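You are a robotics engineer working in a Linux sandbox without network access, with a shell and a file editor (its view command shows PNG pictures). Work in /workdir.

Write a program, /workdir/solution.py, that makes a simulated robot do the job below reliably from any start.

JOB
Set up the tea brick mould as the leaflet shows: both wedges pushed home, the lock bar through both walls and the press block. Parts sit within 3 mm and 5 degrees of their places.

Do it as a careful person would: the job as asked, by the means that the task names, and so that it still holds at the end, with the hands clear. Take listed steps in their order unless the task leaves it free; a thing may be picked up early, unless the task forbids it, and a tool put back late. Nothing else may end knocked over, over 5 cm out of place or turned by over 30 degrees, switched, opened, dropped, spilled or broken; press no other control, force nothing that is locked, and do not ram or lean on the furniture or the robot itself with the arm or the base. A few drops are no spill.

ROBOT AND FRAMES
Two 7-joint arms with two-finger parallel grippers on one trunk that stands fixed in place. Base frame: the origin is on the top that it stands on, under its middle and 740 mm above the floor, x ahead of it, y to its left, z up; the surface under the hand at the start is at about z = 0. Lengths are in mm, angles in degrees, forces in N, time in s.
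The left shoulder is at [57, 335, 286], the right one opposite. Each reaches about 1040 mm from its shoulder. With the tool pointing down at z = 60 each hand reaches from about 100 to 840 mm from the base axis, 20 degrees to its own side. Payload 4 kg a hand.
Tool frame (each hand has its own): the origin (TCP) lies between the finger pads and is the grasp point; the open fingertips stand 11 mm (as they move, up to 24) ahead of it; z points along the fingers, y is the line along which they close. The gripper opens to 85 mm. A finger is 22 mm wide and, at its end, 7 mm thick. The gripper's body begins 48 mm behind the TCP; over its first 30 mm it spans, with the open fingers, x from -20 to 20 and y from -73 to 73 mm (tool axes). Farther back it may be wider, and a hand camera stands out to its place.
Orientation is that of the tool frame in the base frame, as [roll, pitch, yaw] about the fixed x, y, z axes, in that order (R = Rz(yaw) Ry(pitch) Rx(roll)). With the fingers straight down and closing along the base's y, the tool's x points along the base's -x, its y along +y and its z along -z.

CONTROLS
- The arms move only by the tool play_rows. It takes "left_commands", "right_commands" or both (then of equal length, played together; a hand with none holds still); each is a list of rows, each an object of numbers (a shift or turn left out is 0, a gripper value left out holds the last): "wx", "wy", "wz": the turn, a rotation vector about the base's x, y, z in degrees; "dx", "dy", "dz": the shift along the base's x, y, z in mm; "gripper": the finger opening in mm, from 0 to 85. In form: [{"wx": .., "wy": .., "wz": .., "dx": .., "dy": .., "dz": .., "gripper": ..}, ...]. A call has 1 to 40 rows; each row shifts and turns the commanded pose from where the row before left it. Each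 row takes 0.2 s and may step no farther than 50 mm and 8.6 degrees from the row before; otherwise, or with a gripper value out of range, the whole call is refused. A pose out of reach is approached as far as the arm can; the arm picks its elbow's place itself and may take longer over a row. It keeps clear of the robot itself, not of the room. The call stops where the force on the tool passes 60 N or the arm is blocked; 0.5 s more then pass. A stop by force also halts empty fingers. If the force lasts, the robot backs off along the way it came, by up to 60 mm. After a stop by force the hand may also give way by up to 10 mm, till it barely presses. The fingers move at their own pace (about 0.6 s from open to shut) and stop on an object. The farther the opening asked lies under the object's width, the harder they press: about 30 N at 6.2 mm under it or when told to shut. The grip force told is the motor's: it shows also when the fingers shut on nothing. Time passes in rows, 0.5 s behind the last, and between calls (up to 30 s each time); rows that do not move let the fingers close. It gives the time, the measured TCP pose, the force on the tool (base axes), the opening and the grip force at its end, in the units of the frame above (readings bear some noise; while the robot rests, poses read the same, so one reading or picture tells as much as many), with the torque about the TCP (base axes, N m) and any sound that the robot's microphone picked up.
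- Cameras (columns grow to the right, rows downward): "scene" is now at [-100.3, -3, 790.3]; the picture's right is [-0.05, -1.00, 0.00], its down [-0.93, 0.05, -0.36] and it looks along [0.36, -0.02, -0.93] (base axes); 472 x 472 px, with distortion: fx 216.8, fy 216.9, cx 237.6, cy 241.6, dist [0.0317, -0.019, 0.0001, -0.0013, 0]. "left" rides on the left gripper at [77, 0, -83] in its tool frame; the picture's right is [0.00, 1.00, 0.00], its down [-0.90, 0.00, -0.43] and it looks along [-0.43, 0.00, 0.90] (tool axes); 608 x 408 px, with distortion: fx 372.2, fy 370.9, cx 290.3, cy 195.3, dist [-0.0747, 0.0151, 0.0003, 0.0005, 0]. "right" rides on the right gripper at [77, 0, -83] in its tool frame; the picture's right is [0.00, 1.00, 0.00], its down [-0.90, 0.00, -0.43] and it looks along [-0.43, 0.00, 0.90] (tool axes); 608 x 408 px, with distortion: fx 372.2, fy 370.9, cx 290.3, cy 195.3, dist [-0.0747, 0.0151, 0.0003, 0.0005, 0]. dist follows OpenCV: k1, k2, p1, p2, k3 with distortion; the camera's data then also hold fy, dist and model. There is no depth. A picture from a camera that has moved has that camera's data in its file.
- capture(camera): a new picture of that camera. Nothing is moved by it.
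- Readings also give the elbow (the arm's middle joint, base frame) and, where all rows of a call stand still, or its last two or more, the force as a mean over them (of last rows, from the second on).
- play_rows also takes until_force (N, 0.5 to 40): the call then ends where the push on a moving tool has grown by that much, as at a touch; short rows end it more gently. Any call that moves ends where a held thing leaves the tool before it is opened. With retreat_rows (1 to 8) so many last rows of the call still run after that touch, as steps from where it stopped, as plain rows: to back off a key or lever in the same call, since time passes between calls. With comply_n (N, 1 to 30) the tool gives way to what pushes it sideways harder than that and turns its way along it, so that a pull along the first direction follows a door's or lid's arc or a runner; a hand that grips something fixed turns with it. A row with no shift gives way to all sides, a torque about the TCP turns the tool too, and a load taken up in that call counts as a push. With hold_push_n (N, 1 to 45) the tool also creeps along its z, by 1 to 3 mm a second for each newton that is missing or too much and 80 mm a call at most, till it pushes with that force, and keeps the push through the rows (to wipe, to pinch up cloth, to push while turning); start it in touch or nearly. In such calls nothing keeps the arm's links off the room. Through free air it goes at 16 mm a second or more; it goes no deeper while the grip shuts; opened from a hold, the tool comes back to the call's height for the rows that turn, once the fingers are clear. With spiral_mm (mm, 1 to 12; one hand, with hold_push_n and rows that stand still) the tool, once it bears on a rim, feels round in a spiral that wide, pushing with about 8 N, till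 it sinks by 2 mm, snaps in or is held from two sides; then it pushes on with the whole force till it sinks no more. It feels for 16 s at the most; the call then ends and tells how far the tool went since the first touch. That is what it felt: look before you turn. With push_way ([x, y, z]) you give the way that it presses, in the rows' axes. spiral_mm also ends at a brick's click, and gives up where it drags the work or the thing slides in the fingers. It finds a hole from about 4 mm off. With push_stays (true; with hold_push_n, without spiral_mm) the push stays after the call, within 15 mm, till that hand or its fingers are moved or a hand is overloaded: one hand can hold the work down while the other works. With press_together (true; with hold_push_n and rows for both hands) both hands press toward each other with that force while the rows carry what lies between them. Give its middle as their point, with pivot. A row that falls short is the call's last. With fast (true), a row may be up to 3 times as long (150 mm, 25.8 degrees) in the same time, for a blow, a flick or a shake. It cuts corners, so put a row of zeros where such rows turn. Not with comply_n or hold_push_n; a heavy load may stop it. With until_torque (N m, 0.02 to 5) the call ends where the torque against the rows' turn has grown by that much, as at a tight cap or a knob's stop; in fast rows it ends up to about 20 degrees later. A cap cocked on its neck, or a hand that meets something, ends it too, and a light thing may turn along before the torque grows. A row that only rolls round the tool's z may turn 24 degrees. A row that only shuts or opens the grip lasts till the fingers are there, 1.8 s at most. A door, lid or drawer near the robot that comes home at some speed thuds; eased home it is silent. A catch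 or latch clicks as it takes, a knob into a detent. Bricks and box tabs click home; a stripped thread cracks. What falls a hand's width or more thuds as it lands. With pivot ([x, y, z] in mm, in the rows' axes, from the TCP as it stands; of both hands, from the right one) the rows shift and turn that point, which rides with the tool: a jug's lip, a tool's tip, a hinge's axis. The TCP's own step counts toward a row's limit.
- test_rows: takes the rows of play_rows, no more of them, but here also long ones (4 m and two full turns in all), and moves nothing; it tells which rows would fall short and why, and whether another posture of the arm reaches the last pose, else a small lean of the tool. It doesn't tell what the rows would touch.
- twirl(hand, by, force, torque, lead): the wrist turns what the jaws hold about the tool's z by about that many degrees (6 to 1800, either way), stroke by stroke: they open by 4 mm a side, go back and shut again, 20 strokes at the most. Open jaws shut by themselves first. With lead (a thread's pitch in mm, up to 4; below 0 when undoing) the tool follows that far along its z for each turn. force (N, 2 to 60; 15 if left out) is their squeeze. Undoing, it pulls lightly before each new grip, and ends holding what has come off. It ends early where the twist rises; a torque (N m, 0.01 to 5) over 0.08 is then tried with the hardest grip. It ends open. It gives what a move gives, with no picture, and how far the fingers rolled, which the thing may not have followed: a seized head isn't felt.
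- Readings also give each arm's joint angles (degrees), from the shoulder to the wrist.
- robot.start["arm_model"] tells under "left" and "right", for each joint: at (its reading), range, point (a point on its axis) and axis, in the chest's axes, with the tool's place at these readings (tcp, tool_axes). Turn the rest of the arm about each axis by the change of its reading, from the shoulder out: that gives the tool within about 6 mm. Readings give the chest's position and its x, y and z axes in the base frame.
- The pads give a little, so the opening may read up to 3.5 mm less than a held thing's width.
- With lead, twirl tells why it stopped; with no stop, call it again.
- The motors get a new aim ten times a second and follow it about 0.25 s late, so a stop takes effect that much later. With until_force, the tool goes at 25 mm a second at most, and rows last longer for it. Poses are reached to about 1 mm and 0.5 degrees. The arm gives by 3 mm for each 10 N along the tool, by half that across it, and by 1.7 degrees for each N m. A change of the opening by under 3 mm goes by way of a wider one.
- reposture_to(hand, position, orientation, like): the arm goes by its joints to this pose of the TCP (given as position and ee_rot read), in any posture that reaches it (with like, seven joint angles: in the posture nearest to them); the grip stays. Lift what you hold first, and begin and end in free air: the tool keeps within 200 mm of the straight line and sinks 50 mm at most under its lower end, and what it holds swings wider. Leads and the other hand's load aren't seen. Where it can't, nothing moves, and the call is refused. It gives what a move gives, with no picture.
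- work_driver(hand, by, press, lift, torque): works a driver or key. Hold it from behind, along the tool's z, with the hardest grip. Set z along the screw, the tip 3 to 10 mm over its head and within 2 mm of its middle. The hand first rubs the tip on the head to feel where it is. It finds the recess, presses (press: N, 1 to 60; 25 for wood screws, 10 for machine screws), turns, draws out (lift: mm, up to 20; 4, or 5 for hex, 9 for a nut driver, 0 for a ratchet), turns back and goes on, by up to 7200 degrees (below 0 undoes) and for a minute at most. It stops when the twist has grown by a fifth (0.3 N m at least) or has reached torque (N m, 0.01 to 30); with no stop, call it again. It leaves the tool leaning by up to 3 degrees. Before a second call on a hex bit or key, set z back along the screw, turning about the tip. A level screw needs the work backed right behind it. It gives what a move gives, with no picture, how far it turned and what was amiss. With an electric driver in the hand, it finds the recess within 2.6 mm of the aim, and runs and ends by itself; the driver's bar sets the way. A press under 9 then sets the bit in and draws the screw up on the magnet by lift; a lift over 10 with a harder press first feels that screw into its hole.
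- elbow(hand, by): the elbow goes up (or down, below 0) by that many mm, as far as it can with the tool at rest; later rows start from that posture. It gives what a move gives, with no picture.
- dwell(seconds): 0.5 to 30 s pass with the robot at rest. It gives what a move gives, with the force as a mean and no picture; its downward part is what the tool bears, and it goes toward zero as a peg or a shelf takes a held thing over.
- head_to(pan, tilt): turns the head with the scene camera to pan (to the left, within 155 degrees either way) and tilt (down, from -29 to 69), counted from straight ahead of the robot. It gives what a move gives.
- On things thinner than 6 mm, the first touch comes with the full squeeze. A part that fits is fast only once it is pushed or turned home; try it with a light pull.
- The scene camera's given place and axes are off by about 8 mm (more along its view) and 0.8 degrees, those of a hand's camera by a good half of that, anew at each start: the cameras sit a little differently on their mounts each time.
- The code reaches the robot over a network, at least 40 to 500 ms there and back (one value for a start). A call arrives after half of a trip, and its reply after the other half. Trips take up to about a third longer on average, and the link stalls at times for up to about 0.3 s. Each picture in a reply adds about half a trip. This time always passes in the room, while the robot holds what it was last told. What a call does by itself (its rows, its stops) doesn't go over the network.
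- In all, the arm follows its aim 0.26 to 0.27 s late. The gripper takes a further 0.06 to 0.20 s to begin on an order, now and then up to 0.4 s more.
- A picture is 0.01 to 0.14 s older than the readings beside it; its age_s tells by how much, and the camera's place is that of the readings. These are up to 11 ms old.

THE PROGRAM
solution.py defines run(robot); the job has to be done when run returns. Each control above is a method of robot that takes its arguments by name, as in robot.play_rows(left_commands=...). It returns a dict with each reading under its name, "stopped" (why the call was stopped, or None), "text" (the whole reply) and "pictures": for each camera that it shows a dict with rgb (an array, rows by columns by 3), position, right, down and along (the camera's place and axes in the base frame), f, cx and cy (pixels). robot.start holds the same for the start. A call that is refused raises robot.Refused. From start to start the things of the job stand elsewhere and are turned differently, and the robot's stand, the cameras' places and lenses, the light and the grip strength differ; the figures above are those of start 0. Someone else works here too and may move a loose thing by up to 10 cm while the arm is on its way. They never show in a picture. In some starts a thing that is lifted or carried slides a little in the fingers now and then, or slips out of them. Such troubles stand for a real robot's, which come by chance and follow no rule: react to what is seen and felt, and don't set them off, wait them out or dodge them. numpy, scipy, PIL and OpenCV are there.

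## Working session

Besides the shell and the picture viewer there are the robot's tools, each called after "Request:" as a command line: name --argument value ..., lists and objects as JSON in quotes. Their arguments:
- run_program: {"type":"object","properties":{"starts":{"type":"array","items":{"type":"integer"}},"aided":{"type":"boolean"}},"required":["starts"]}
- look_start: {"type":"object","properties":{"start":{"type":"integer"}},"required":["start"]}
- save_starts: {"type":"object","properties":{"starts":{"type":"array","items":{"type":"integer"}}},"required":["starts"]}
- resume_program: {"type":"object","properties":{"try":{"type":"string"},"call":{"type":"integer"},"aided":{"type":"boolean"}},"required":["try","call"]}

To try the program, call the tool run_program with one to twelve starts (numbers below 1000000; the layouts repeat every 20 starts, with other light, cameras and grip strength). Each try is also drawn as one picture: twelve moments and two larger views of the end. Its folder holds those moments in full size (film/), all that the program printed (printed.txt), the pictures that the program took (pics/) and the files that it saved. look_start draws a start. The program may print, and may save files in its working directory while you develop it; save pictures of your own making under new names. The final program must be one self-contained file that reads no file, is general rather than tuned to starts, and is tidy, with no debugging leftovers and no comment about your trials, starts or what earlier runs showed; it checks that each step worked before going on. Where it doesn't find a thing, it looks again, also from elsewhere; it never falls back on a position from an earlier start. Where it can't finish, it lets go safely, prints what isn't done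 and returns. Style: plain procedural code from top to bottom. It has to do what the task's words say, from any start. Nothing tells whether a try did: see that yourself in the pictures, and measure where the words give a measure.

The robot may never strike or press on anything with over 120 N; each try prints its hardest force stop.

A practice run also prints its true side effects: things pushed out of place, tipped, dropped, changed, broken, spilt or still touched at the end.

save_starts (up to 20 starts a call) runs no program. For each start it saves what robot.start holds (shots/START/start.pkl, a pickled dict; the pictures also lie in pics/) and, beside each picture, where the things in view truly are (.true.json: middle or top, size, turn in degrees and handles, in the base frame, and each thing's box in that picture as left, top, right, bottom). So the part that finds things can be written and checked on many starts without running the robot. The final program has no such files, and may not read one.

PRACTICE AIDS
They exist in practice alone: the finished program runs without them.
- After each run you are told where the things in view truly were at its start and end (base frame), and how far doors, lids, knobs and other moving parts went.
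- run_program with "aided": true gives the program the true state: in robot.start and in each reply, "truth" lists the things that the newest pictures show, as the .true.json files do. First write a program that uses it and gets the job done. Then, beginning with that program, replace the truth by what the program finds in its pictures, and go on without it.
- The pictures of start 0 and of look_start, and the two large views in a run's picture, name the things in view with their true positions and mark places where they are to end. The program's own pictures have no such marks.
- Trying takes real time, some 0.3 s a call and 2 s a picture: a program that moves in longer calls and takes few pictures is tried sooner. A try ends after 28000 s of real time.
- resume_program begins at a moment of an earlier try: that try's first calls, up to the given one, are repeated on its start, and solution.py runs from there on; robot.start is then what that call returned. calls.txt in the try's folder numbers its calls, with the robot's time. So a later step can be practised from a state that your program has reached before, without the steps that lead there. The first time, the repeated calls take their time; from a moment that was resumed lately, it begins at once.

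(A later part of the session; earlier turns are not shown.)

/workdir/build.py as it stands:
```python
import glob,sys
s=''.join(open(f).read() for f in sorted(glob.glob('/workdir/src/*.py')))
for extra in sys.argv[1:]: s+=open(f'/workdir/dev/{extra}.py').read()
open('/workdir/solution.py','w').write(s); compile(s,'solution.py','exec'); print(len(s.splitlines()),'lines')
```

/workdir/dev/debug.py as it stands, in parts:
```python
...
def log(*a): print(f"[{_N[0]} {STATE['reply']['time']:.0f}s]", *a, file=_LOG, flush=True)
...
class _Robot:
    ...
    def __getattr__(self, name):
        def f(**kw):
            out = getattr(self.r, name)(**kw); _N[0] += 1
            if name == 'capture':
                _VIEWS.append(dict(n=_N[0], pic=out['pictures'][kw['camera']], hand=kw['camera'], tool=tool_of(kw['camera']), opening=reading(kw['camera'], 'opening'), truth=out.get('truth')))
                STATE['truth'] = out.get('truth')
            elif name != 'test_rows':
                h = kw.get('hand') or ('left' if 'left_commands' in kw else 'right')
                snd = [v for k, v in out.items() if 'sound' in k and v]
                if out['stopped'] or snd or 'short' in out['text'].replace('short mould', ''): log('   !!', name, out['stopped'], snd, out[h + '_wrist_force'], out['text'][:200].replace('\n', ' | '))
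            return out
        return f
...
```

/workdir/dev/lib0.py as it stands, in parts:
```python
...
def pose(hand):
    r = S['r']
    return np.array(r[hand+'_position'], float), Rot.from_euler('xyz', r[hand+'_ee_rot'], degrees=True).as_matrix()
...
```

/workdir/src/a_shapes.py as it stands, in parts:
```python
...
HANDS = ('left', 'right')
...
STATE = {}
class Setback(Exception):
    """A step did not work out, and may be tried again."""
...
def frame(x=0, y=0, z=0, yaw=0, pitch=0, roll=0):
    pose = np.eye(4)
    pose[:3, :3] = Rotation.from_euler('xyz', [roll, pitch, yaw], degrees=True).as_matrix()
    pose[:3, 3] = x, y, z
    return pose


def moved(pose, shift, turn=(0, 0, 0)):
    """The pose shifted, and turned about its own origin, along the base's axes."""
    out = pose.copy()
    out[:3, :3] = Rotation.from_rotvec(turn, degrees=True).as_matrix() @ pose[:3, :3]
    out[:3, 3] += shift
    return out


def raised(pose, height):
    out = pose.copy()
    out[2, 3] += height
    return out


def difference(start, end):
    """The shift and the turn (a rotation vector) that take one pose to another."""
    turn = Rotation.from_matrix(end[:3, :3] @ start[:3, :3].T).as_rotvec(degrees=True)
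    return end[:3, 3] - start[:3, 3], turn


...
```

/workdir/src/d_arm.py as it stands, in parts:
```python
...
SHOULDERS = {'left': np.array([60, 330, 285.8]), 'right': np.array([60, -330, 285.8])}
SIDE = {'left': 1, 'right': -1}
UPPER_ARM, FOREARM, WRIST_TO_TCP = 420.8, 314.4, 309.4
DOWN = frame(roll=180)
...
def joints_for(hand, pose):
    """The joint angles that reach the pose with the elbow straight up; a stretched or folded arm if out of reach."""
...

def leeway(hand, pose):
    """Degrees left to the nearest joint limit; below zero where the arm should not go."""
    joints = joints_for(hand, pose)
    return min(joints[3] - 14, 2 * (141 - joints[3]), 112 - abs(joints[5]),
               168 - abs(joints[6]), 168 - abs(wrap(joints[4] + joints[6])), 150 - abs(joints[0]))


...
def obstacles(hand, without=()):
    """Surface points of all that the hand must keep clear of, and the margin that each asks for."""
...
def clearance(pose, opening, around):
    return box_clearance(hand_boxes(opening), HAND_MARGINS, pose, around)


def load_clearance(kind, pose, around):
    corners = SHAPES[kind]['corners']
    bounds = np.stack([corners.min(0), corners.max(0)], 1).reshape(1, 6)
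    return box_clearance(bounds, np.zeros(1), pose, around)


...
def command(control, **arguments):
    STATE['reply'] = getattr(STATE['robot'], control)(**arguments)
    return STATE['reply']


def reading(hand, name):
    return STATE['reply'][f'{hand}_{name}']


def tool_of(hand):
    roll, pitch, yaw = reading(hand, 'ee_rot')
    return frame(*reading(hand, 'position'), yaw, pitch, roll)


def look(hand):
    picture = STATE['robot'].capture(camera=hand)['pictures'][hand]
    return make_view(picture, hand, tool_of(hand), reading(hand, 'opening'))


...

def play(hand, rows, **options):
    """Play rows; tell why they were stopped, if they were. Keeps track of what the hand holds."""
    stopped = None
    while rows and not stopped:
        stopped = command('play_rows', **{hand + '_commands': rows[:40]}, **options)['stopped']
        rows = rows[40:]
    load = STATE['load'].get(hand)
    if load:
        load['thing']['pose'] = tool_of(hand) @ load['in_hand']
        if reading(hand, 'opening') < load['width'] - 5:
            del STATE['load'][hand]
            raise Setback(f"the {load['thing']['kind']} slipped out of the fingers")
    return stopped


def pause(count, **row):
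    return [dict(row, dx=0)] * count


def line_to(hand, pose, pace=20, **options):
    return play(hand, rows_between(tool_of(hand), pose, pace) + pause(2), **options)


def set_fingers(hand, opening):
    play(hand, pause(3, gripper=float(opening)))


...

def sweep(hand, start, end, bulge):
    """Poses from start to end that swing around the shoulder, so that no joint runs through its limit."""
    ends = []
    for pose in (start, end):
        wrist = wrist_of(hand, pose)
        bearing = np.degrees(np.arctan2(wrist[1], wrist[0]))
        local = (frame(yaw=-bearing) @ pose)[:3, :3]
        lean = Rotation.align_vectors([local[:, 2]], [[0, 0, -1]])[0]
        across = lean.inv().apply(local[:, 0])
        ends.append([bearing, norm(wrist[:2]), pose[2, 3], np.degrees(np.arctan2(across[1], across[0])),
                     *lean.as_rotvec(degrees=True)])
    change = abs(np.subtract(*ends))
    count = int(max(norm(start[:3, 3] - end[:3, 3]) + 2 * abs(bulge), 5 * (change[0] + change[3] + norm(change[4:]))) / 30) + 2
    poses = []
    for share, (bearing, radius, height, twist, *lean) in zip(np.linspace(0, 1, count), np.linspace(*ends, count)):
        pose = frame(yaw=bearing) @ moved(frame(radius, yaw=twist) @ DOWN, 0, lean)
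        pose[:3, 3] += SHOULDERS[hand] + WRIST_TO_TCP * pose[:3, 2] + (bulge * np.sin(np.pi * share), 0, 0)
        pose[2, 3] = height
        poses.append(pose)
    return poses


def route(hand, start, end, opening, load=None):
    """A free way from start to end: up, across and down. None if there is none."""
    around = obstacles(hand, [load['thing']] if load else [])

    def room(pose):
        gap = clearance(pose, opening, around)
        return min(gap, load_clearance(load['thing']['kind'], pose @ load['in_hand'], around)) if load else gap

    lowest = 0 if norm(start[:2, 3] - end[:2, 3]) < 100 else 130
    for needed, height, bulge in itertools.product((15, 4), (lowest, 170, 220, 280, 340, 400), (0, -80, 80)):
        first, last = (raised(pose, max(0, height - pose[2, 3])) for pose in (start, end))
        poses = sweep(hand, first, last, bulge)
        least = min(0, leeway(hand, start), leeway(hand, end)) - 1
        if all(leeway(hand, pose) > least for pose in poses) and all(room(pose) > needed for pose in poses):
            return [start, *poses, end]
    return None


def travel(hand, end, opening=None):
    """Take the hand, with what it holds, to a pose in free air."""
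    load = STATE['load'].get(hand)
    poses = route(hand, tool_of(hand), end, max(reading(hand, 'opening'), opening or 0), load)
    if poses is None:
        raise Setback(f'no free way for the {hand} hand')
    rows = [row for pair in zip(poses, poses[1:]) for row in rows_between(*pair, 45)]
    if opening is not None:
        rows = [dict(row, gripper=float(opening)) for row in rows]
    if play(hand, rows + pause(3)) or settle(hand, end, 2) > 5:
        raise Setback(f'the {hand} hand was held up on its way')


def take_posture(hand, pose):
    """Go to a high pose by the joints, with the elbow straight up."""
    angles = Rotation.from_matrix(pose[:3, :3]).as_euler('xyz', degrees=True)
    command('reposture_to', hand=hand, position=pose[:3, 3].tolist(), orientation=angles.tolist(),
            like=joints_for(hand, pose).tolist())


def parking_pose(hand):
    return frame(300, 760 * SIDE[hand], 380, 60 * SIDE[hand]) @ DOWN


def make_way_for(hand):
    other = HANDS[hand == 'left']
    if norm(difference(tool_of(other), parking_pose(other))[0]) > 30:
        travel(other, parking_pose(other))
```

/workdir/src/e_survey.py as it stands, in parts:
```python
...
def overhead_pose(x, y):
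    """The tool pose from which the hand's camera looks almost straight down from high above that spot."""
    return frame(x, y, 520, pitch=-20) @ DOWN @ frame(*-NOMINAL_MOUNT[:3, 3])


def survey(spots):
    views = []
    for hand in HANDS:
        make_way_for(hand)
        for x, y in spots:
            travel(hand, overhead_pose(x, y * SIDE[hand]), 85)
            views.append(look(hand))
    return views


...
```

Request:
run_program --starts '[9]' --aided true

```text
start 9: the program ran to its end; ended at 99 s after 37 calls; force stops 0; side effects: none; picture: runs/011_start9/film.png
truly, at the start (base frame, mm): iron mould bed middle [330.0, 9.0, 19.0], turned -174.0 degrees; brass pattern plate middle [295.0, 237.0, 6.0], turned 56.0 degrees; long mould wall middle [412.0, 198.0, 36.0], turned -80.0 degrees; short mould wall middle [187.0, 159.0, 18.0], turned -155.0 degrees; dark wedge middle [356.0, 333.0, 19.0], turned 62.0 degrees; long mould wall middle [394.0, -160.0, 36.0], turned -76.0 degrees; short mould wall middle [414.0, -295.0, 18.0], turned 119.0 degrees; dark wedge middle [233.0, -260.0, 19.0], turned 19.0 degrees; press block middle [153.0, 30.0, 31.0], turned 56.0 degrees; steel lock bar middle [293.0, -162.0, 5.0], turned -71.0 degrees; brick mould leaflet middle [575.0, 37.0, 133.0], turned -85.0 degrees
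truly, at the end (base frame, mm): iron mould bed middle [330.0, 9.0, 19.0], turned -174.0 degrees; brass pattern plate middle [295.0, 237.0, 6.0], turned 56.0 degrees; long mould wall middle [412.0, 198.0, 36.0], turned -80.0 degrees; short mould wall middle [187.0, 159.0, 18.0], turned -155.0 degrees; dark wedge middle [356.0, 333.0, 19.0], turned 62.0 degrees; long mould wall middle [394.0, -160.0, 36.0], turned -76.0 degrees; short mould wall middle [414.0, -295.0, 18.0], turned 119.0 degrees; dark wedge middle [233.0, -260.0, 19.0], turned 19.0 degrees; press block middle [153.0, 30.0, 31.0], turned 56.0 degrees; steel lock bar middle [293.0, -162.0, 5.0], turned -71.0 degrees; tea flask leaflet middle [539.0, -700.0, 133.0], turned -90.0 degrees; bamboo flask cap middle [375.0, -585.0, 17.0], turned -90.0 degrees; glass flask middle [295.0, -700.0, 60.0], turned -90.0 degrees; tea tin middle [290.0, 790.0, 34.0], turned 90.0 degrees; flask collar middle [350.0, -485.0, 15.0], turned -90.0 degrees; grip sleeve middle [255.0, -565.0, 28.0], turned -90.0 degrees
CRASH ose(other))
    ~~~~~~^^^^^^^^^^^^^^^^^^^^^^^^^^^^
  File "solution.py", line 1049, in g
    try: r = fn(*a, **k)
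             ~~^^^^^^^^^
  File "solution.py", line 702, in travel
    raise Setback(f'the {hand} hand was held up on its way')
<run_path>.Setback: the right hand was held up on its way
```

```bash
cd /workdir && wc -l src/*.py; cut -c1-260 runs/011_start9/log.txt | grep -v "^ *File\|^    " | tail -32
```

```text
  198 src/a_shapes.py
  163 src/b_fit.py
  149 src/c_find.py
  211 src/d_arm.py
   88 src/e_survey.py
   80 src/f_plan.py
  134 src/g_steps.py
 1023 total
[9 32s] travel left [286.13 150.   415.7  180.   -20.     0.  ] q [-42.8, -35.0, -44.4, 100.2, -23.4, 84.8, -2.8] dq [-99. -22. -44.  -1. -40.   4.  54.]
[11 42s] travel left [300. 760. 380. 180.   0.  60.] q [-62.6, 25.4, -3.0, 60.5, 1.5, 94.4, 0.4] dq [-2.  0. -3. -0.  2.  0. -0.]
[12 47s] travel right [ 286.13 -450.    415.7   180.    -20.      0.  ] q [-47.5, -20.2, -1.0, 105.9, -15.2, 80.1, 47.5] dq [-3. -0. -1.  1. -1. -0.  2.]
[15 58s] travel right [ 286.13 -150.    415.7   180.    -20.      0.  ] q [-43.1, -34.5, -44.4, 100.0, -23.6, 85.2, -2.7] dq [-99. -21. -44.  -1. -40.   4.  55.]
[17 65s] travel right [ 324.18  -17.53  143.28  180.      0.   -105.  ] q [-85.2, -60.7, -86.9, 106.1, -60.9, 84.9, -93.8] dq [-135.  -86.  -87.   -2.  -61.   38.   61.]
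[19 71s] travel right [357.44   7.99 143.28 180.     0.     0.  ] q [-92.4, -49.0, -107.1, 98.7, -49.4, 71.1, -2.4] dq [-141.  -78. -107.   -1.  -49.   20.   46.]
[21 76s] travel right [344.23  30.88 143.28 180.     0.    60.  ] q [-95.1, -42.7, -120.6, 96.7, -40.0, 64.7, 46.0] dq [-147.  -73. -121.   -1.  -40.   13.   38.]
[23 80s] travel right [ 317.8    30.88  143.28 -180.      0.    120.  ] q [-98.6, -35.5, -134.2, 100.1, -29.5, 57.3, 95.4] dq [-153.  -64. -134.   -1.  -30.    7.   30.]
[25 80s]    !! play_rows None [] [-0.5, 0.6, 0.4] time: 86.8 | left_position: [299.0, 759.6, 379.5] | left_ee_rot: [-179.8, 0.3, 59.6] | left_wrist_force: [-0.3, -0.5, -0.5] | left_moment: [0.01, 0.0, 0.01] | left_opening: 85.2 | left_grip_force: 0.0 | left_jo
[26 87s]    !! play_rows None [] [-1.0, 0.6, 0.1] time: 87.7 | left_position: [299.1, 759.6, 379.4] | left_ee_rot: [-179.8, 0.3, 59.6] | left_wrist_force: [0.0, -0.7, -0.9] | left_moment: [-0.02, -0.02, -0.01] | left_opening: 85.2 | left_grip_force: 0.1 | left
[27 88s]    !! play_rows None [] [-0.4, 0.1, -0.2] time: 88.9 | left_position: [299.1, 759.6, 379.4] | left_ee_rot: [-179.8, 0.3, 59.6] | left_wrist_force: [-0.9, -0.3, -0.1] | left_moment: [-0.04, -0.01, 0.01] | left_opening: 85.2 | left_grip_force: 0.1 | lef
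[27 89s] line_to (5,) {} err [161.1  169.   -54.8   -0.82   0.12  43.6 ] F [-0.4, 0.1, -0.2] op 85.1
[28 89s]    !! play_rows None [] [0.2, -0.5, 0.1] time: 89.8 | left_position: [299.1, 759.6, 379.4] | left_ee_rot: [-179.8, 0.3, 59.6] | left_wrist_force: [0.3, -0.4, -0.4] | left_moment: [-0.01, 0.0, -0.02] | left_opening: 85.2 | left_grip_force: 0.2 | left_j
[29 90s]    !! play_rows None [] [0.7, 0.2, 0.2] time: 90.9 | left_position: [299.0, 759.6, 379.4] | left_ee_rot: [-179.8, 0.3, 59.6] | left_wrist_force: [0.1, -0.5, -0.4] | left_moment: [0.01, -0.04, -0.02] | left_opening: 85.2 | left_grip_force: 0.0 | left_j
[29 91s] line_to (5,) {} err [158.1  165.4  -51.8   -1.45  -0.01  42.59] F [0.7, 0.2, 0.2] op 85.1
[30 91s]    !! play_rows None [] [0.7, 0.2, -1.0] time: 92.0 | left_position: [299.1, 759.6, 379.4] | left_ee_rot: [-179.8, 0.3, 59.6] | left_wrist_force: [0.2, 0.9, 0.2] | left_moment: [0.0, -0.01, 0.01] | left_opening: 85.2 | left_grip_force: 0.1 | left_join
[31 92s]    !! play_rows None [] [0.6, -0.2, 0.0] time: 93.0 | left_position: [299.0, 759.6, 379.4] | left_ee_rot: [-179.8, 0.3, 59.6] | left_wrist_force: [0.6, 0.3, 0.5] | left_moment: [0.0, 0.03, 0.01] | left_opening: 85.2 | left_grip_force: 0.1 | left_joint
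[31 93s] line_to (5,) {} err [156.6  162.2  -49.    -2.08  -0.29  42.08] F [0.6, -0.2, 0.0] op 85.1
[32 93s]    !! play_rows None [] [0.0, 0.0, -0.1] time: 94.1 | left_position: [299.0, 759.6, 379.4] | left_ee_rot: [-179.8, 0.3, 59.6] | left_wrist_force: [-0.4, 0.0, 0.4] | left_moment: [0.01, -0.02, 0.01] | left_opening: 85.2 | left_grip_force: 0.1 | left_jo
[33 94s]    !! play_rows None [] [0.1, -0.2, -0.1] time: 95.1 | left_position: [299.1, 759.6, 379.4] | left_ee_rot: [-179.8, 0.3, 59.6] | left_wrist_force: [0.4, -0.1, -0.3] | left_moment: [-0.02, -0.05, -0.02] | left_opening: 85.2 | left_grip_force: 0.0 | lef
[33 95s] line_to (5,) {} err [152.3  158.7  -46.9   -2.44  -0.24  41.07] F [0.1, -0.2, -0.1] op 85.1
[34 95s]    !! play_rows None [] [-0.1, -0.5, 0.1] time: 96.2 | left_position: [299.1, 759.6, 379.4] | left_ee_rot: [-179.8, 0.3, 59.6] | left_wrist_force: [-0.4, -0.3, 0.1] | left_moment: [0.01, -0.03, 0.01] | left_opening: 85.2 | left_grip_force: 0.2 | left_
[35 96s]    !! play_rows None [] [0.1, -0.3, 0.0] time: 97.1 | left_position: [299.0, 759.6, 379.4] | left_ee_rot: [-179.8, 0.3, 59.6] | left_wrist_force: [1.3, 0.7, -0.8] | left_moment: [0.02, -0.01, -0.01] | left_opening: 85.2 | left_grip_force: 0.0 | left_j
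[35 97s] line_to (5,) {} err [148.3  155.5  -44.7   -2.76   0.05  40.06] F [0.1, -0.3, 0.0] op 85.1
[36 97s]    !! play_rows None [] [0.1, -0.3, -0.8] time: 98.1 | left_position: [299.0, 759.6, 379.4] | left_ee_rot: [-179.8, 0.3, 59.6] | left_wrist_force: [-0.3, -0.3, -0.7] | left_moment: [0.02, 0.02, 0.0] | left_opening: 85.2 | left_grip_force: 0.0 | left_j
[37 98s]    !! play_rows None [] [-0.6, -0.2, -0.3] time: 99.0 | left_position: [299.0, 759.6, 379.4] | left_ee_rot: [-179.8, 0.3, 59.6] | left_wrist_force: [0.8, 0.5, -0.2] | left_moment: [0.0, 0.01, 0.01] | left_opening: 85.2 | left_grip_force: 0.1 | left_jo
[37 99s] line_to (5,) {} err [146.7  152.6  -42.8   -3.53  -0.22  39.54] F [-0.6, -0.2, -0.3] op 85.1
[37 99s] travel SETBACK the right hand was held up on its way
[37 99s] first_look SETBACK the right hand was held up on its way
Traceback (most recent call last):
<run_path>.Setback: the right hand was held up on its way
[37 99s] real time 79.38225769996643
```

```bash
cd /workdir && python - <<'E'
p='/workdir/src/d_arm.py'; s=open(p).read()
a=s.index('def sweep('); b=s.index('def parking_pose(')
s=s[:a]+'''def route(hand, start, end, opening, load=None):
    """High poses between which the joints can swing freely on the way from start to end; None if there are none."""
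    around = obstacles(hand, [load['thing']] if load else [])

    def room(pose):
        gap = clearance(pose, opening, around)
        return min(gap, load_clearance(load['thing']['kind'], pose @ load['in_hand'], around)) if load else gap

    def free(stops, needed):
        for here, there in zip(stops, stops[1:]):
            here, there = joints_for(hand, here), joints_for(hand, there)
            steps = np.linspace(here, there, int(abs(here - there).max() / 3) + 2)
            if any(room(pose_for(hand, joints)) < needed for joints in steps):
                return False
        return True

    heights = (0, 120, 150, 180, 220, 280, 340, 400)
    for needed, height, detour in itertools.product((20, 8), heights, (0, -80, 80)):
        stops = [raised(pose, max(0, height - pose[2, 3])) for pose in (start, end)]
        while stops[0][2, 3] > start[2, 3] and leeway(hand, stops[0]) < 0:
            stops[0] = raised(stops[0], -10)
        while stops[1][2, 3] > end[2, 3] and leeway(hand, stops[1]) < 0:
            stops[1] = raised(stops[1], -10)
        if detour:
            middle = pose_for(hand, np.mean([joints_for(hand, stop) for stop in stops], axis=0))
            stops.insert(1, moved(middle, (detour, 0, max(0, height - middle[2, 3]))))
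        if (not detour or leeway(hand, stops[1]) > 0) and free(stops, needed):
            return stops
    return None


def swing_to(hand, pose):
    """Go to a pose in free air by the joints, ending with the elbow straight up."""
    angles = Rotation.from_matrix(pose[:3, :3]).as_euler('xyz', degrees=True)
    try:
        stopped = command('reposture_to', hand=hand, position=pose[:3, 3].tolist(), orientation=angles.tolist(),
                          like=joints_for(hand, pose).tolist())['stopped']
    except STATE['robot'].Refused as refusal:
        raise Setback(f'the {hand} arm cannot go there: {refusal}') from None
    follow_load(hand)
    if stopped:
        raise Setback(f'the {hand} hand was held up on its way')


def travel(hand, end, opening=None):
    """Take the hand, with what it holds, to a pose in free air."""
    if opening is not None and abs(opening - reading(hand, 'opening')) > 3:
        set_fingers(hand, opening)
    stops = route(hand, tool_of(hand), end, reading(hand, 'opening'), STATE['load'].get(hand))
    if stops is None:
        raise Setback(f'no free way for the {hand} hand')
    for stop, by_joints in [(stops[0], False), *((stop, True) for stop in stops[1:]), (end, False)]:
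        if max(map(norm, difference(tool_of(hand), stop))) < 3:
            continue
        if by_joints:
            swing_to(hand, stop)
        elif line_to(hand, stop):
            raise Setback(f'the {hand} hand was held up on its way')
    if max(map(norm, difference(tool_of(hand), end))) > 8:
        raise Setback(f'the {hand} hand did not arrive')


'''+s[b:]
s=s.replace('''def leeway(''','''def pose_for(hand, joints):
    swing, lean, _, bend, roll, tilt, twist = joints
    side = SIDE[hand]
    return (frame(*SHOULDERS[hand], -side * swing, lean) @ frame(z=UPPER_ARM, pitch=bend)
            @ frame(z=FOREARM, yaw=side * roll, pitch=tilt) @ frame(z=WRIST_TO_TCP, yaw=side * twist + 180))


def leeway(''')
a=s.index('def play('); b=s.index('def pause(')
s=s[:a]+'''def follow_load(hand):
    """Carry the held part's pose along with the hand, and notice if the fingers have lost it."""
    load = STATE['load'].get(hand)
    if load:
        load['thing']['pose'] = tool_of(hand) @ load['in_hand']
        if reading(hand, 'opening') < load['width'] - 5:
            del STATE['load'][hand]
            raise Setback(f"the {load['thing']['kind']} slipped out of the fingers")


def play(hand, rows, **options):
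    """Play any number of rows; tell why they were stopped, if they were."""
    stopped = None
    while rows and not stopped:
        stopped = command('play_rows', **{hand + '_commands': rows[:40]}, **options)['stopped']
        rows = rows[40:]
    follow_load(hand)
    return stopped


'''+s[b:]
open(p,'w').write(s)
p='/workdir/src/e_survey.py'; s=open(p).read()
s=s.replace("take_posture(","swing_to(")
s=s.replace('''    for hand in HANDS:
        make_way_for(hand)
        for x, y in spots:
            travel(hand, overhead_pose(x, y * SIDE[hand]), 85)
            views.append(look(hand))
    return views''','''    for hand in HANDS:
        if abs(tool_of(HANDS[hand == 'left'])[1, 3]) < 400:
            make_way_for(hand)
        for x, y in spots:
            travel(hand, overhead_pose(x, y * SIDE[hand]), 85)
            views.append(look(hand))
    return views''')
open(p,'w').write(s)
p='/workdir/dev/debug.py'; s=open(p).read()
s=s.replace("out['text'][:200].replace('\\n', ' | ')","[l for l in out['text'].split('\\n') if not l.startswith(('left_', 'right_', 'time', 'chest', 'head', 'truth'))]")
open(p,'w').write(s)
E
cat > dev/t5.py <<'E'
exec(open('/workdir/dev/data.py').read())
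for h in HANDS:
    T=frame(330,50,80,40,20,10)@DOWN
    print(joints_for(h,T),np.abs(pose_for(h,joints_for(h,T))-T).max())
E
python dev/t5.py; python build.py debug
```

```text
[ 33.48  39.07   0.   102.46 -19.3   55.85 -58.36] 2.2737367544323206e-13
[ 46.56  48.48   0.    80.65 -12.96  70.13  -1.83] 4.547473508864641e-13
1091 lines
```

Request:
run_program --starts '[9]' --aided true

```text
start 9: the program ran to its end; ended at 509 s after 230 calls; force stops 0; side effects: mould wedge0 is still touched; picture: runs/012_start9/film.png
truly, at the start (base frame, mm): iron mould bed middle [330.0, 9.0, 19.0], turned -174.0 degrees; brass pattern plate middle [295.0, 237.0, 6.0], turned 56.0 degrees; long mould wall middle [412.0, 198.0, 36.0], turned -80.0 degrees; short mould wall middle [187.0, 159.0, 18.0], turned -155.0 degrees; dark wedge middle [356.0, 333.0, 19.0], turned 62.0 degrees; long mould wall middle [394.0, -160.0, 36.0], turned -76.0 degrees; short mould wall middle [414.0, -295.0, 18.0], turned 119.0 degrees; dark wedge middle [233.0, -260.0, 19.0], turned 19.0 degrees; press block middle [153.0, 30.0, 31.0], turned 56.0 degrees; steel lock bar middle [293.0, -162.0, 5.0], turned -71.0 degrees; brick mould leaflet middle [575.0, 37.0, 133.0], turned -85.0 degrees
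truly, at the end (base frame, mm): iron mould bed middle [330.0, -1.0, 19.0], turned -174.0 degrees; brass pattern plate middle [331.0, -1.0, 21.0], turned 6.0 degrees; long mould wall middle [327.0, 34.0, 46.0], turned 6.0 degrees; short mould wall middle [283.0, -6.0, 36.0], turned 6.0 degrees; dark wedge middle [336.0, -48.0, 101.0], turned -174.0 degrees; long mould wall middle [334.0, -35.0, 46.0], turned -174.0 degrees; short mould wall middle [378.0, 4.0, 36.0], turned -174.0 degrees; dark wedge middle [324.0, 47.0, 38.0], turned -174.0 degrees; press block middle [153.0, 30.0, 31.0], turned 56.0 degrees; steel lock bar middle [293.0, -162.0, 5.0], turned -71.0 degrees; brick mould leaflet middle [575.0, 37.0, 133.0], turned -85.0 degrees; glass flask middle [295.0, -700.0, 60.0], turned -90.0 degrees; leaf basket middle [360.0, -830.0, 27.0], turned -90.0 degrees; tea flask leaflet middle [539.0, -700.0, 133.0], turned -90.0 degrees; grip sleeve middle [255.0, -565.0, 28.0], turned -90.0 degrees; bamboo flask cap middle [375.0, -585.0, 17.0], turned -90.0 degrees
CRASH    ~~~~~~~~~~~~~~~^^^^^^
  File "solution.py", line 998, in lower_into_seat
    goal = take_aim(hand, plan['seat'])
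  File "solution.py", line 985, in take_aim
    raise Setback(f"the {load['thing']['kind']} or the bed is not as expected")
<run_path>.Setback: the wedge or the bed is not as expected
```

```bash
cd /workdir; wc -l runs/012_start9/log.txt; cut -c1-230 runs/012_start9/log.txt | grep -v "^ *File\|^    " | head -75
```

```text
272 runs/012_start9/log.txt
[1 2s] line_to (40,) {} err [-0.4 -0.5  0.6  0.   0.   0. ] F [-0.7, 0.4, 0.4] op 85.2
[2 3s] line_to (40,) {} err [-0.5  0.2  0.4  0.   0.   0. ] F [-0.2, -0.8, -0.3] op 85.1
[4 15s] travel left [286.13 450.   415.7  180.   -20.     0.  ] q [-47.4, -19.8, -1.3, 105.3, -14.8, 80.9, 46.9] dq [-2.  0. -1. -0. -1.  0.  1.]
[6 21s] travel left [286.13 150.   415.7  180.   -20.     0.  ] q [56.5, -13.4, 0.1, 101.4, 17.1, 81.1, -57.6] dq [ 0.  0.  0.  0.  0.  0. -0.]
[8 28s] travel left [300. 760. 380. 180.   0.  60.] q [-60.9, 25.3, 0.2, 60.5, -0.1, 94.4, 1.2] dq [-0.  0.  0. -0. -0.  0.  0.]
[8 28s] travel right [ 286.13 -450.    415.7   180.    -20.      0.  ] q [-46.1, -19.8, -0.3, 105.3, -14.6, 80.7, 46.4] dq [-1.  0. -0. -0. -0.  0.  1.]
[10 34s] travel right [ 286.13 -150.    415.7   180.    -20.      0.  ] q [56.7, -13.3, 0.7, 101.2, 16.6, 81.3, -56.9] dq [ 0.  0.  1. -0. -0.  0.  0.]
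[12 42s] travel right [ 325.32  -16.2   143.28  180.      0.   -105.  ] q [51.2, 25.4, 2.2, 107.3, -1.0, 47.5, -153.6] dq [ 1.  0.  2. -0. -1.  0.  1.]
[14 48s] travel right [358.59   9.33 143.28 180.     0.     0.  ] q [48.3, 29.8, -0.3, 99.3, 0.3, 51.2, -48.7] dq [-0.  0. -0. -0.  0.  0. -0.]
[16 53s] travel right [345.37  32.21 143.28 180.     0.    60.  ] q [50.8, 30.7, -1.2, 97.5, 0.9, 51.8, 7.7] dq [-1.  0. -1. -0.  1.  0. -1.]
[18 57s] travel right [ 318.95   32.21  143.28 -180.      0.    120.  ] q [53.4, 28.9, -1.4, 100.9, 1.0, 50.1, 65.0] dq [-1. -0. -1.  0.  1. -0. -1.]
[21 65s] travel right [ 300. -760.  380.  180.    0.  -60.] q [-61.0, 25.1, 0.0, 60.8, -0.1, 94.0, 1.1] dq [-0. -0.  0.  0. -0. -0.  0.]
[23 73s] travel left [337.1   34.82 143.28 180.     0.    75.  ] q [46.0, 24.8, -0.8, 108.3, 0.4, 47.1, -121.8] dq [-1.  0. -1. -0.  0.  0.  0.]
[25 79s] travel left [356.68   9.3  143.28 180.     0.     0.  ] q [46.7, 28.2, -0.6, 102.2, 0.7, 49.7, -47.9] dq [-1.  0. -1. -0.  1.  0. -1.]
[27 85s] travel left [ 323.42  -16.22  143.28  180.      0.   -105.  ] q [50.9, 28.0, -2.6, 102.8, 1.8, 49.3, 50.6] dq [-2.  0. -3. -0.  2.  0. -2.]
[29 93s] travel left [307.38  22.51 143.28 180.     0.   150.  ] q [48.0, 23.7, -3.8, 110.5, 2.0, 45.7, 157.2] dq [-3.  0. -4.  0.  2. -0. -2.]
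[30 93s] first_look bed [330.21   9.25  -0.21  -0.    -0.     5.78] 0.86
press block [152.32  30.13  -0.2   -0.    -0.    55.61] 0.85
long wall [ 394.35 -160.46   -0.2     0.      0.    -75.76] 0.84
long wall [411.56 198.47  -0.2    0.    -0.   -79.59] 0.82
plate [294.85 237.01  -0.2    0.    -0.    56.22] 0.89
short wall [186.66 158.64  -0.2    0.    -0.   115.14] 0.91
short wall [ 413.96 -295.42   -0.2     0.     -0.     29.49] 0.87
wedge [ 233.22 -260.03   -0.2     0.      0.     19.32] 0.92
wedge [355.94 333.17  -0.2   -0.    -0.    61.94] 0.88
lock bar [ 292.55 -162.54   -0.2    -0.     -0.     18.97] 0.93[array([ 4.77,  2.06, -5.2 ,  0.23, -0.49,  0.03]), array([-4.59, -1.48, -1.93, -0.09, -0.29,  0.26])]
[32 115s] travel left [300. 760. 380. 180.   0.  60.] q [-61.2, 25.3, -0.1, 60.5, -0.1, 94.4, 1.0] dq [-0.  0. -0. -0. -0.  0.  0.]
[33 116s] set_fingers 68.4 -> 67.9 grip 0.0 F [-0.9, -0.1, -0.3]
[36 126s] line_to () {} err [ 0.65 -0.61 -0.5  -0.14 -0.03 -0.12] F [0.6, -0.2, 0.0] op 67.9
[36 126s] travel right [ 294.85  237.01   84.   -180.      0.     56.22] q [66.5, 53.0, -1.8, 64.7, 1.7, 62.4, -12.2] dq [-1.  0. -2. -0.  2.  0. -1.]
[37 126s] fit_either_way plate 0.90 [294.49 236.75  -0.2   -0.    -0.    56.1 ]
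[38 128s] line_to (5,) {} err [ 0.41  0.15  0.5  -0.06 -0.08  0.  ] F [-0.2, 0.4, -0.1] op 67.9
[39 131s] line_to (5,) {'until_force': 6} err [-0.49  0.05 -0.09 -0.03  0.5   0.  ] F [0.3, 1.1, 0.1] op 67.9
[40 132s] line_to (5,) {} err [ 0.51  0.25  0.01 -0.14 -0.03  0.  ] F [-0.4, 0.2, 0.1] op 67.9
[41 134s] set_fingers 0 -> 52.6 grip 38.9 F [0.4, -0.4, 0.2]
[42 136s] line_to (10,) {} err [ 0.11  0.15  0.11 -0.14 -0.03  0.  ] F [-0.6, -0.6, -3.8] op 52.6
[43 136s] check_load 0.87 in_hand [  -0.04   -0.16   24.6  -179.91   -0.05    0.08]
[43 136s] pick True plate right grip [  0.     0.    24.79 180.     0.     0.  ] cost -0.5
[44 139s] line_to () {} err [ 0.1  -0.4   0.3   0.53 -0.11  0.  ] F [-0.1, -0.2, -4.3] op 52.6
[46 143s] line_to () {} err [-0.43  0.07 -0.38  0.   -0.15 -0.26] F [-0.2, -0.3, -3.3] op 52.6
[46 143s] travel right [330.23   9.13  83.98 179.91  -0.05   5.86] q [51.8, 33.7, 0.5, 106.8, -0.1, 39.5, -45.6] dq [ 0. -0.  0.  0. -0. -0.  0.]
[47 143s] check_load 0.91 in_hand [   0.13    0.06   24.41 -179.9     0.09    0.07]
[47 143s] check_mould 0.81 bed [330.23   9.19   5.75] 
[48 147s] line_to (4,) {'until_force': 5} err [ 0.38 -0.18 -0.09  0.08  0.22 -0.23] F [1.3, 0.4, -3.7] op 52.6
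[49 147s] check_load 0.93 in_hand [   0.05    0.02   24.54 -179.96   -0.11    0.04]
[49 147s] check_mould 0.82 bed [330.37   9.62   5.78] 
[50 148s] line_to (5,) {} err [ 0.13  0.05 -0.53 -0.16 -0.01  0.28] F [-0.3, 0.2, -4.3] op 52.6
[51 148s]    !! play_rows stopped in row 8 (right hand): the force on the tool changed by as much as was asked; the commanded pose now lies on the row's line, as far along as the tool got [] [-0.1, 0.3, -2.4] ["right joints allow 
[51 151s] line_to (1,) {'until_force': 4} err [-0.47 -0.35  1.87 -0.07  0.1  -0.22] F [-0.1, 0.3, -2.4] op 52.6
[52 152s] line_to (4,) {'until_force': 8} err [-0.37 -0.15 -0.43 -0.16 -0.01 -0.22] F [-0.1, 0.1, -3.1] op 52.6
[53 152s]    !! play_rows stopped in row 6 (right hand): the force on the tool changed by as much as was asked; the commanded pose now lies on the row's line, as far along as the tool got [] [-0.2, 0.6, -2.7] ["right joints allow 
[53 154s] line_to (1,) {'until_force': 6} err [ 0.43 -0.25  4.87 -0.06  0.    0.38] F [-0.2, 0.6, -2.7] op 52.6
[54 156s] set_fingers 59.4 -> 59.6 grip 0.1 F [-0.6, -0.3, 0.2]
[55 159s] line_to (5,) {} err [-0.1  0.  -0.1 -0.  -0.   0.1] F [-0.8, -0.3, 0.2] op 59.6
[56 159s] check_mould 0.85 bed [330.28   9.2    5.85] pl[ 0.54  0.01 15.49 -0.03  0.03  0.38]
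[58 167s] travel right [ 300. -760.  380.  180.    0.  -60.] q [-61.1, 25.2, 0.2, 60.6, -0.4, 94.3, 1.4] dq [-0.  0.  0. -0. -0.  0.  1.]
[59 169s] set_fingers 30.8 -> 30.8 grip 0.0 F [0.5, 0.8, 0.3]
[60 176s] travel left [411.55 198.47 117.61 180.     0.   100.41] q [21.6, 24.1, 1.6, 115.7, -0.8, 40.2, -119.6] dq [ 1. -0.  2. -0. -1.  0.  1.]
[61 176s] fit_either_way long wall 0.87 [411.57 198.29  -0.2    0.    -0.   -79.61]
[62 180s] line_to (5,) {'until_force': 6} err [ 0.13 -0.69 -0.82  0.1   0.02  0.31] F [0.6, 0.4, -0.4] op 30.8
[63 181s] line_to (5,) {} err [ 0.33 -0.89  0.18  0.1   0.02  0.31] F [0.4, -0.4, -0.6] op 30.8
[64 182s] line_to (5,) {} err [-0.37  0.51  0.38 -0.41  0.03 -0.19] F [0.3, 1.0, 0.4] op 30.8
[65 184s] set_fingers 0 -> 14.7 grip 39.1 F [-0.3, 0.8, -0.2]
[66 186s] line_to (10,) {} err [ 0.53  0.21 -0.72  0.1   0.02 -0.19] F [-0.1, -0.9, -0.2] op 14.7
[67 186s] check_load 0.86 in_hand [  -0.7     0.32   68.9  -179.81    0.    179.92]
[67 186s] pick True long wall left grip [  0.     0.    68.71 180.    -0.   180.  ] cost -1.6
[68 200s] travel left [ 326.08   43.36  138.2  -179.81   -0.   -174.22] q [46.9, 23.7, 0.0, 111.7, -0.1, 44.5, 127.2] dq [-0. -0.  0.  0.  0. -0. -0.]
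[69 200s] check_load 0.89 in_hand [  -0.46    0.19   68.63 -179.85   -0.1   179.99]
[69 200s] check_mould 0.85 bed [330.51   9.36   5.78] pl[ 0.3   0.06 15.48 -0.01  0.04  0.35]
[70 204s] line_to (4,) {'until_force': 5} err [-0.45  0.18  0.08  0.05  0.01 -0.27] F [-0.6, 0.7, -0.6] op 14.7
[71 204s] check_load 0.90 in_hand [  -0.48    0.18   68.59 -179.89   -0.08  179.97]
[71 204s] check_mould 0.85 bed [330.55   9.3    5.79] pl[ 0.16  0.12 15.48  0.    0.04  0.3 ]
[72 206s] line_to (5,) {} err [ 0.7  -0.52 -0.38  0.11 -0.01 -0.26] F [0.4, 0.8, 0.0] op 14.7
[73 207s] line_to (5,) {} err [-0.7   0.58 -0.08 -0.41  0.14  0.24] F [0.4, 0.0, -2.0] op 14.7
[74 208s] line_to (5,) {} err [-0.1  -0.32  0.72  0.11 -0.01  0.24] F [0.8, 0.5, -0.6] op 14.7
```

```bash
cd /workdir && grep -m1 '!!' runs/012_start9/log.txt | cut -c200-900; cat > lg.sh <<'E'
#!/bin/bash
# usage: lg.sh run from to [pattern]
grep -v "^ *File\|^    " runs/$1/log.txt | sed -E 's/!! play_rows stopped in row [0-9]+ \([a-z]+ hand\): the force on the tool changed.*as far along as the tool got/!! touch/; s/\["(left|right) joints allow.*//; s/ +/ /g; s/\[ /[/g; s/\{\} //; s/\{.until_force.: ([0-9]+)\}/uf\1/' | awk -v a=$2 -v b=$3 '{n=substr($1,2)+0; if (n>=a && n<=b) print}' | grep -E "${4:-.}" | cut -c1-${W:-200}
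E
chmod +x lg.sh; ./lg.sh 012_start9 75 230 "uf|check_|pick|set_f|SETB|!!" | grep -v "check_load 0.[89]" | cut -c1-150
```

```text
.3, -2.4] ["right joints allow a turn about the tool's z of: [190.0, -280.0]", "stopped in row 8 (right hand): the force on the tool changed by as much as was asked; the commanded pose now lies on the row's line, as far along as the tool got"]
[78 215s] line_to (1,) uf4 err [0.2 0.18 0.12 -0.31 0.15 0.14] F [0.9, 0.6, -0.6] op 14.7
[79 216s] line_to (4,) uf8 err [-0.1 -0.02 0.02 0.21 0. 0.14] F [0.0, -0.2, -0.7] op 14.7
[80 216s] !! touch"]
[80 218s] line_to (1,) uf6 err [0.2 -0.22 4.72 0.04 -0.32 -0.06] F [-0.1, 0.2, 0.6] op 14.7
[81 220s] set_fingers 21.8 -> 21.3 grip 0.0 F [-0.4, -0.1, -0.2]
[83 223s] check_mould 0.82 bed [330.37 9.39 5.78] lo[0.59 34.14 10.23 -0.09 -0.31 -0.06] pl[0.34 -0.39 15.48 0. 0.06 0.13]
[86 234s] set_fingers 30.8 -> 30.3 grip 0.0 F [0.2, 0.4, -0.2]
[90 243s] line_to (5,) uf6 err [-0.52 0.42 0.59 0.12 -0.07 0.06] F [0.6, -0.4, 0.6] op 30.3
[92 247s] set_fingers 0 -> 15.2 grip 38.8 F [-0.2, 0.0, 0.9]
[94 249s] pick True long wall right grip [-0. 0. 68.71 180. 0. 180. ] cost -1.6
[96 256s] check_mould 0.85 bed [330.19 9.51 5.74] lo[0.51 34.15 10.22 -0.15 -0.27 -0.24] pl[0.54 -0.53 15.48 0.01 0.06 0.22]
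[97 260s] line_to (4,) uf5 err [0.14 -0.37 0.51 0.18 -0.17 0.11] F [0.7, 0.0, -1.2] op 14.8
[98 260s] check_mould 0.88 bed [330.56 9.27 5.67] lo[0.37 34.12 10.22 -0.08 -0.22 -0.37] pl[0.46 -0.45 15.48 0.01 0.06 0.26]
[101 266s] line_to (1,) uf4 err [-0.13 0.15 0.38 0.11 -0.03 0.12] F [-0.1, 0.7, -0.8] op 14.8
[102 267s] line_to (4,) uf8 err [-0.03 0.15 0.28 0.11 -0.03 0.12] F [0.1, -0.3, -0.7] op 14.8
[103 267s] !! touch"]
[103 269s] line_to (1,) uf6 err [0.27 0.25 5.18 -0.02 0.26 0.02] F [0.5, 0.2, 0.8] op 14.8
[104 271s] set_fingers 21.8 -> 20.9 grip 0.1 F [-0.1, 1.0, -0.6]
[106 274s] check_mould 0.84 bed [330.3 9.41 5.77] lo[-0.02 -34.29 10.68 -0.09 -0.28 179.87] lo[0.39 34.14 10.24 -0.2 -0.19 -0.19] pl[0.54 -0.16 15.49 
[107 276s] set_fingers 27.9 -> 28.5 grip 0.1 F [0.2, -0.7, -0.3]
[110 284s] line_to (5,) uf6 err [0.13 -0.52 0.85 -0. -0. 0.08] F [-0.5, -0.7, 0.3] op 28.5
[114 290s] set_fingers 0 -> 12.0 grip 38.5 F [1.0, -0.5, 0.8]
[116 292s] pick True short wall right grip [0. 0. 39.75 180. 0. 0. ] cost -1.7
[119 297s] check_mould 0.83 bed [330.55 9.63 5.86] lo[0.52 -34.5 10.65 0.21 -0.23 179.73] lo[0.15 34.21 10.21 0.08 -0.21 0. ] pl[0.24 -0.26 15.49 0.03
[121 301s] line_to (4,) uf5 err [0.32 0.57 -0.21 -0.08 -0.18 0.38] F [0.5, 0.0, 0.3] op 12.0
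[122 301s] check_mould 0.82 bed [330.36 9.4 5.78] lo[0.67 -34.53 10.63 0.31 -0.2 179.71] lo[0.09 33.98 10.19 -0.14 -0.2 0.01] pl[0.3 -0.26 15.49 0.03 
[129 312s] line_to (1,) uf4 err [-0.12 -0.18 0.25 -0.13 0.21 -0.07] F [-0.8, 0.0, -0.4] op 12.0
[130 316s] line_to (4,) uf8 err [-0.22 0.02 -1.75 0.32 -0.14 0.23] F [-2.4, -0.8, -0.2] op 12.0
[131 318s] line_to (1,) uf6 err [0.08 0.12 3.45 0.12 -0.17 -0.37] F [-2.4, -0.5, 3.9] op 12.0
[132 320s] set_fingers 18.9 -> 18.9 grip 0.1 F [-0.5, -0.5, -0.3]
[134 324s] check_mould 0.79 bed [330.43 9.44 5.83] lo[0.58 -34.93 10.6 0.43 -0.17 179.89] lo[-0.21 34.3 10.18 -0.26 -0.18 0.33] pl[0.65 -0.23 15.5 0.0
[135 326s] set_fingers 27.9 -> 27.6 grip 0.1 F [0.3, 0.3, -0.2]
[140 343s] line_to (5,) uf6 err [0.62 -0.22 0.65 0.04 -0.09 -0.13] F [-0.7, -0.2, 0.5] op 27.6
[142 346s] set_fingers 0 -> 11.9 grip 38.9 F [-0.2, 0.0, 0.3]
[144 349s] pick True short wall right grip [0. 0. 39.75 180. -0. 180. ] cost -1.7
[148 362s] check_mould 0.68 bed [330.45 9.44 6.06] lo[-0.09 -34.79 10.57 0.47 -0.16 179.67] lo[0.1 34.41 10.16 -0.26 -0.16 0.12] pl[0.26 -0.05 15.49 0
[149 364s] line_to (4,) uf5 err [0.46 0.85 0.02 0.12 -0.02 0.1 ] F [1.0, 0.4, 0.1] op 11.9
[150 364s] check_mould 0.77 bed [330.43 9.39 5.86] lo[0.01 -34.78 10.58 0.38 -0.15 179.83] lo[0.07 34.25 10.14 -0.28 -0.14 0.27] pl[0.28 -0.32 15.49 0
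[152 369s] line_to (1,) uf4 err [0.18 -0.02 0.1 -0.37 0.09 0.17] F [1.1, 0.1, 0.0] op 11.9
[153 373s] line_to (4,) uf8 err [0.18 -0.42 -0.9 0.04 0.04 -0.33] F [-0.2, 0.8, 0.0] op 11.9
[154 373s] !! touch"]
[154 375s] line_to (1,) uf6 err [-0.02 0.68 4. -0.24 -0.19 -0.13] F [-0.9, -0.1, 1.5] op 11.9
[155 376s] set_fingers 18.9 -> 19.0 grip 0.1 F [0.5, -0.5, -0.2]
[157 380s] check_mould 0.72 bed [330.43 9.24 5.97] lo[0.04 -34.93 10.54 0.46 -0.15 179.58] lo[0.37 34.72 10.13 -0.23 -0.13 -0.16] pl[0.16 -0.21 15.49 
[160 390s] set_fingers 55.8 -> 56.3 grip 0.0 F [0.1, 0.1, -0.2]
[164 401s] pick False wedge left grip [0. 8. 46.85 180. -0. -90. ] cost -0.4
[166 403s] pick False wedge left grip [0. 8. 46.85 180. 0. 90. ] cost -0.4
[168 405s] pick False wedge left grip [0. 8. 46.85 180. -0. -90. ] cost -0.4
[170 406s] pick False wedge left grip [0. 8. 46.85 180. 0. 90. ] cost -0.4
[172 408s] pick False wedge left grip [0. 8. 46.85 180. -0. -90. ] cost -0.4
[175 413s] line_to (5,) uf6 err [-0.06 -0.41 -0.06 -0. 0. 0.05] F [-0.1, -0.5, 0.0] op 56.3
[177 416s] set_fingers 0 -> 40.0 grip 38.4 F [-0.1, -0.4, 0.1]
[179 418s] check_load 0.66 in_hand [-4.98 0.04 43.89 -179.66 -0.02 90.06]
[179 418s] pick True wedge left grip [0. 8. 46.85 180. 0. 90. ] cost -0.4
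[182 428s] check_load 0.71 in_hand [0.37 0.7 47.96 -172.09 0. 90.05]
[182 428s] check_mould 0.89 bed [330.13 8.85 5.81] lo[-0.04 -34.62 10.52 0.54 -0.16 179.71] lo[0.27 34.86 10.1 -0.2 -0.09 0.04] pl[0.16 -0.21 15.49 0.
[184 434s] line_to (4,) uf5 err [0.1 0.6 -0.44 -0.08 -0.02 0.05] F [1.8, 1.2, -0.5] op 40.0
[185 434s] check_load 0.79 in_hand [1.23 0.91 46.51 -173.5 -0.03 89.97]
[185 434s] check_mould 0.81 bed [330.27 8.95 5.77] lo[0.49 -34.65 10.52 0.53 -0.16 179.69] lo[0.13 34.07 10.13 -0.15 -0.09 0.04] pl[0.16 -0.21 15.49 0
[192 443s] !! touch"]
[192 445s] line_to (1,) uf4 err [-0.5 0.01 5.07 0.2 0.05 -0.24] F [0.4, 1.3, -0.3] op 40.0
[194 446s] check_load 0.77 in_hand [1.82 1.06 46.25 -173.1 -0.04 89.94]
[194 446s] check_mould 0.44 bed [329.99 8.19 6.35] lo[0.26 -34.65 10.52 0.53 -0.16 179.68] lo[0.04 33.96 10.12 -0.18 -0.09 0.01] pl[0.16 -0.21 15.49 0
[201 455s] !! touch"]
[201 456s] line_to (1,) uf4 err [0.03 1.14 5.68 -0.08 -0.16 0.23] F [0.5, 2.4, 0.9] op 40.0
[203 458s] check_load 0.78 in_hand [2.4 1.2 45.95 -172.55 -0. 90.07]
[203 458s] check_mould 0.84 bed [329.98 5.85 6.06] lo[0.43 -34.66 10.52 0.53 -0.16 179.68] lo[0.07 33.68 10.13 -0.16 -0.09 0.02] pl[0.16 -0.21 15.49 0
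[210 469s] line_to (1,) uf4 err [0.22 -0.48 -0.96 0.04 0.1 -0.34] F [1.0, -0.1, 0.2] op 40.0
[211 471s] line_to (4,) uf8 err [0.02 -0.98 3.64 -0.54 -0.17 0.08] F [0.7, -1.7, 7.6] op 40.0
[212 471s] !! touch"]
[212 472s] line_to (1,) uf6 err [0.02 -1.08 10.84 -0.34 -0.14 0.08] F [0.6, 0.0, 0.9] op 40.0
[213 474s] set_fingers 46.8 -> 46.7 grip 0.2 F [-0.1, 0.1, 0.4]
[215 478s] check_mould 0.56 bed [329.56 5.61 6.07] lo[0.42 -34.68 10.52 0.52 -0.16 179.69] lo[0.31 33.9 10.13 -0.21 -0.09 0.01] pl[0.16 0. 15.48 0.06 
[216 480s] set_fingers 55.8 -> 55.7 grip 0.1 F [0.1, -0.5, 0.5]
[219 485s] line_to (5,) uf6 err [-0.38 0.13 0.34 0.14 0.04 0.02] F [-0.3, -1.3, 0.6] op 55.8
[221 488s] set_fingers 0 -> 39.9 grip 38.6 F [-0.1, 0.3, 0.5]
[223 491s] pick True wedge left grip [0. 8. 46.85 180. -0. 90. ] cost 1.2
[226 503s] check_mould 0.46 bed [329.29 4.69 5.95] lo[0.35 -34.65 10.52 0.53 -0.16 179.71] lo[0.31 34.02 10.13 -0.25 -0.09 -0. ] pl[0.16 0. 15.48 0.06
[229 506s] !! touch"]
[229 509s] line_to (4,) uf5 err [0.78 -0.01 39.5 0.06 0.12 -0.01] F [-0.8, 0.2, 0.9] op 39.9
[230 509s] check_mould 0.40 bed [329.32 5.91 6.06] lo[0.37 -34.48 10.52 0.57 -0.15 179.89] lo[0.3 34.22 10.15 -0.33 -0.09 0.02] pl[0.16 0. 15.48 0.06 
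```

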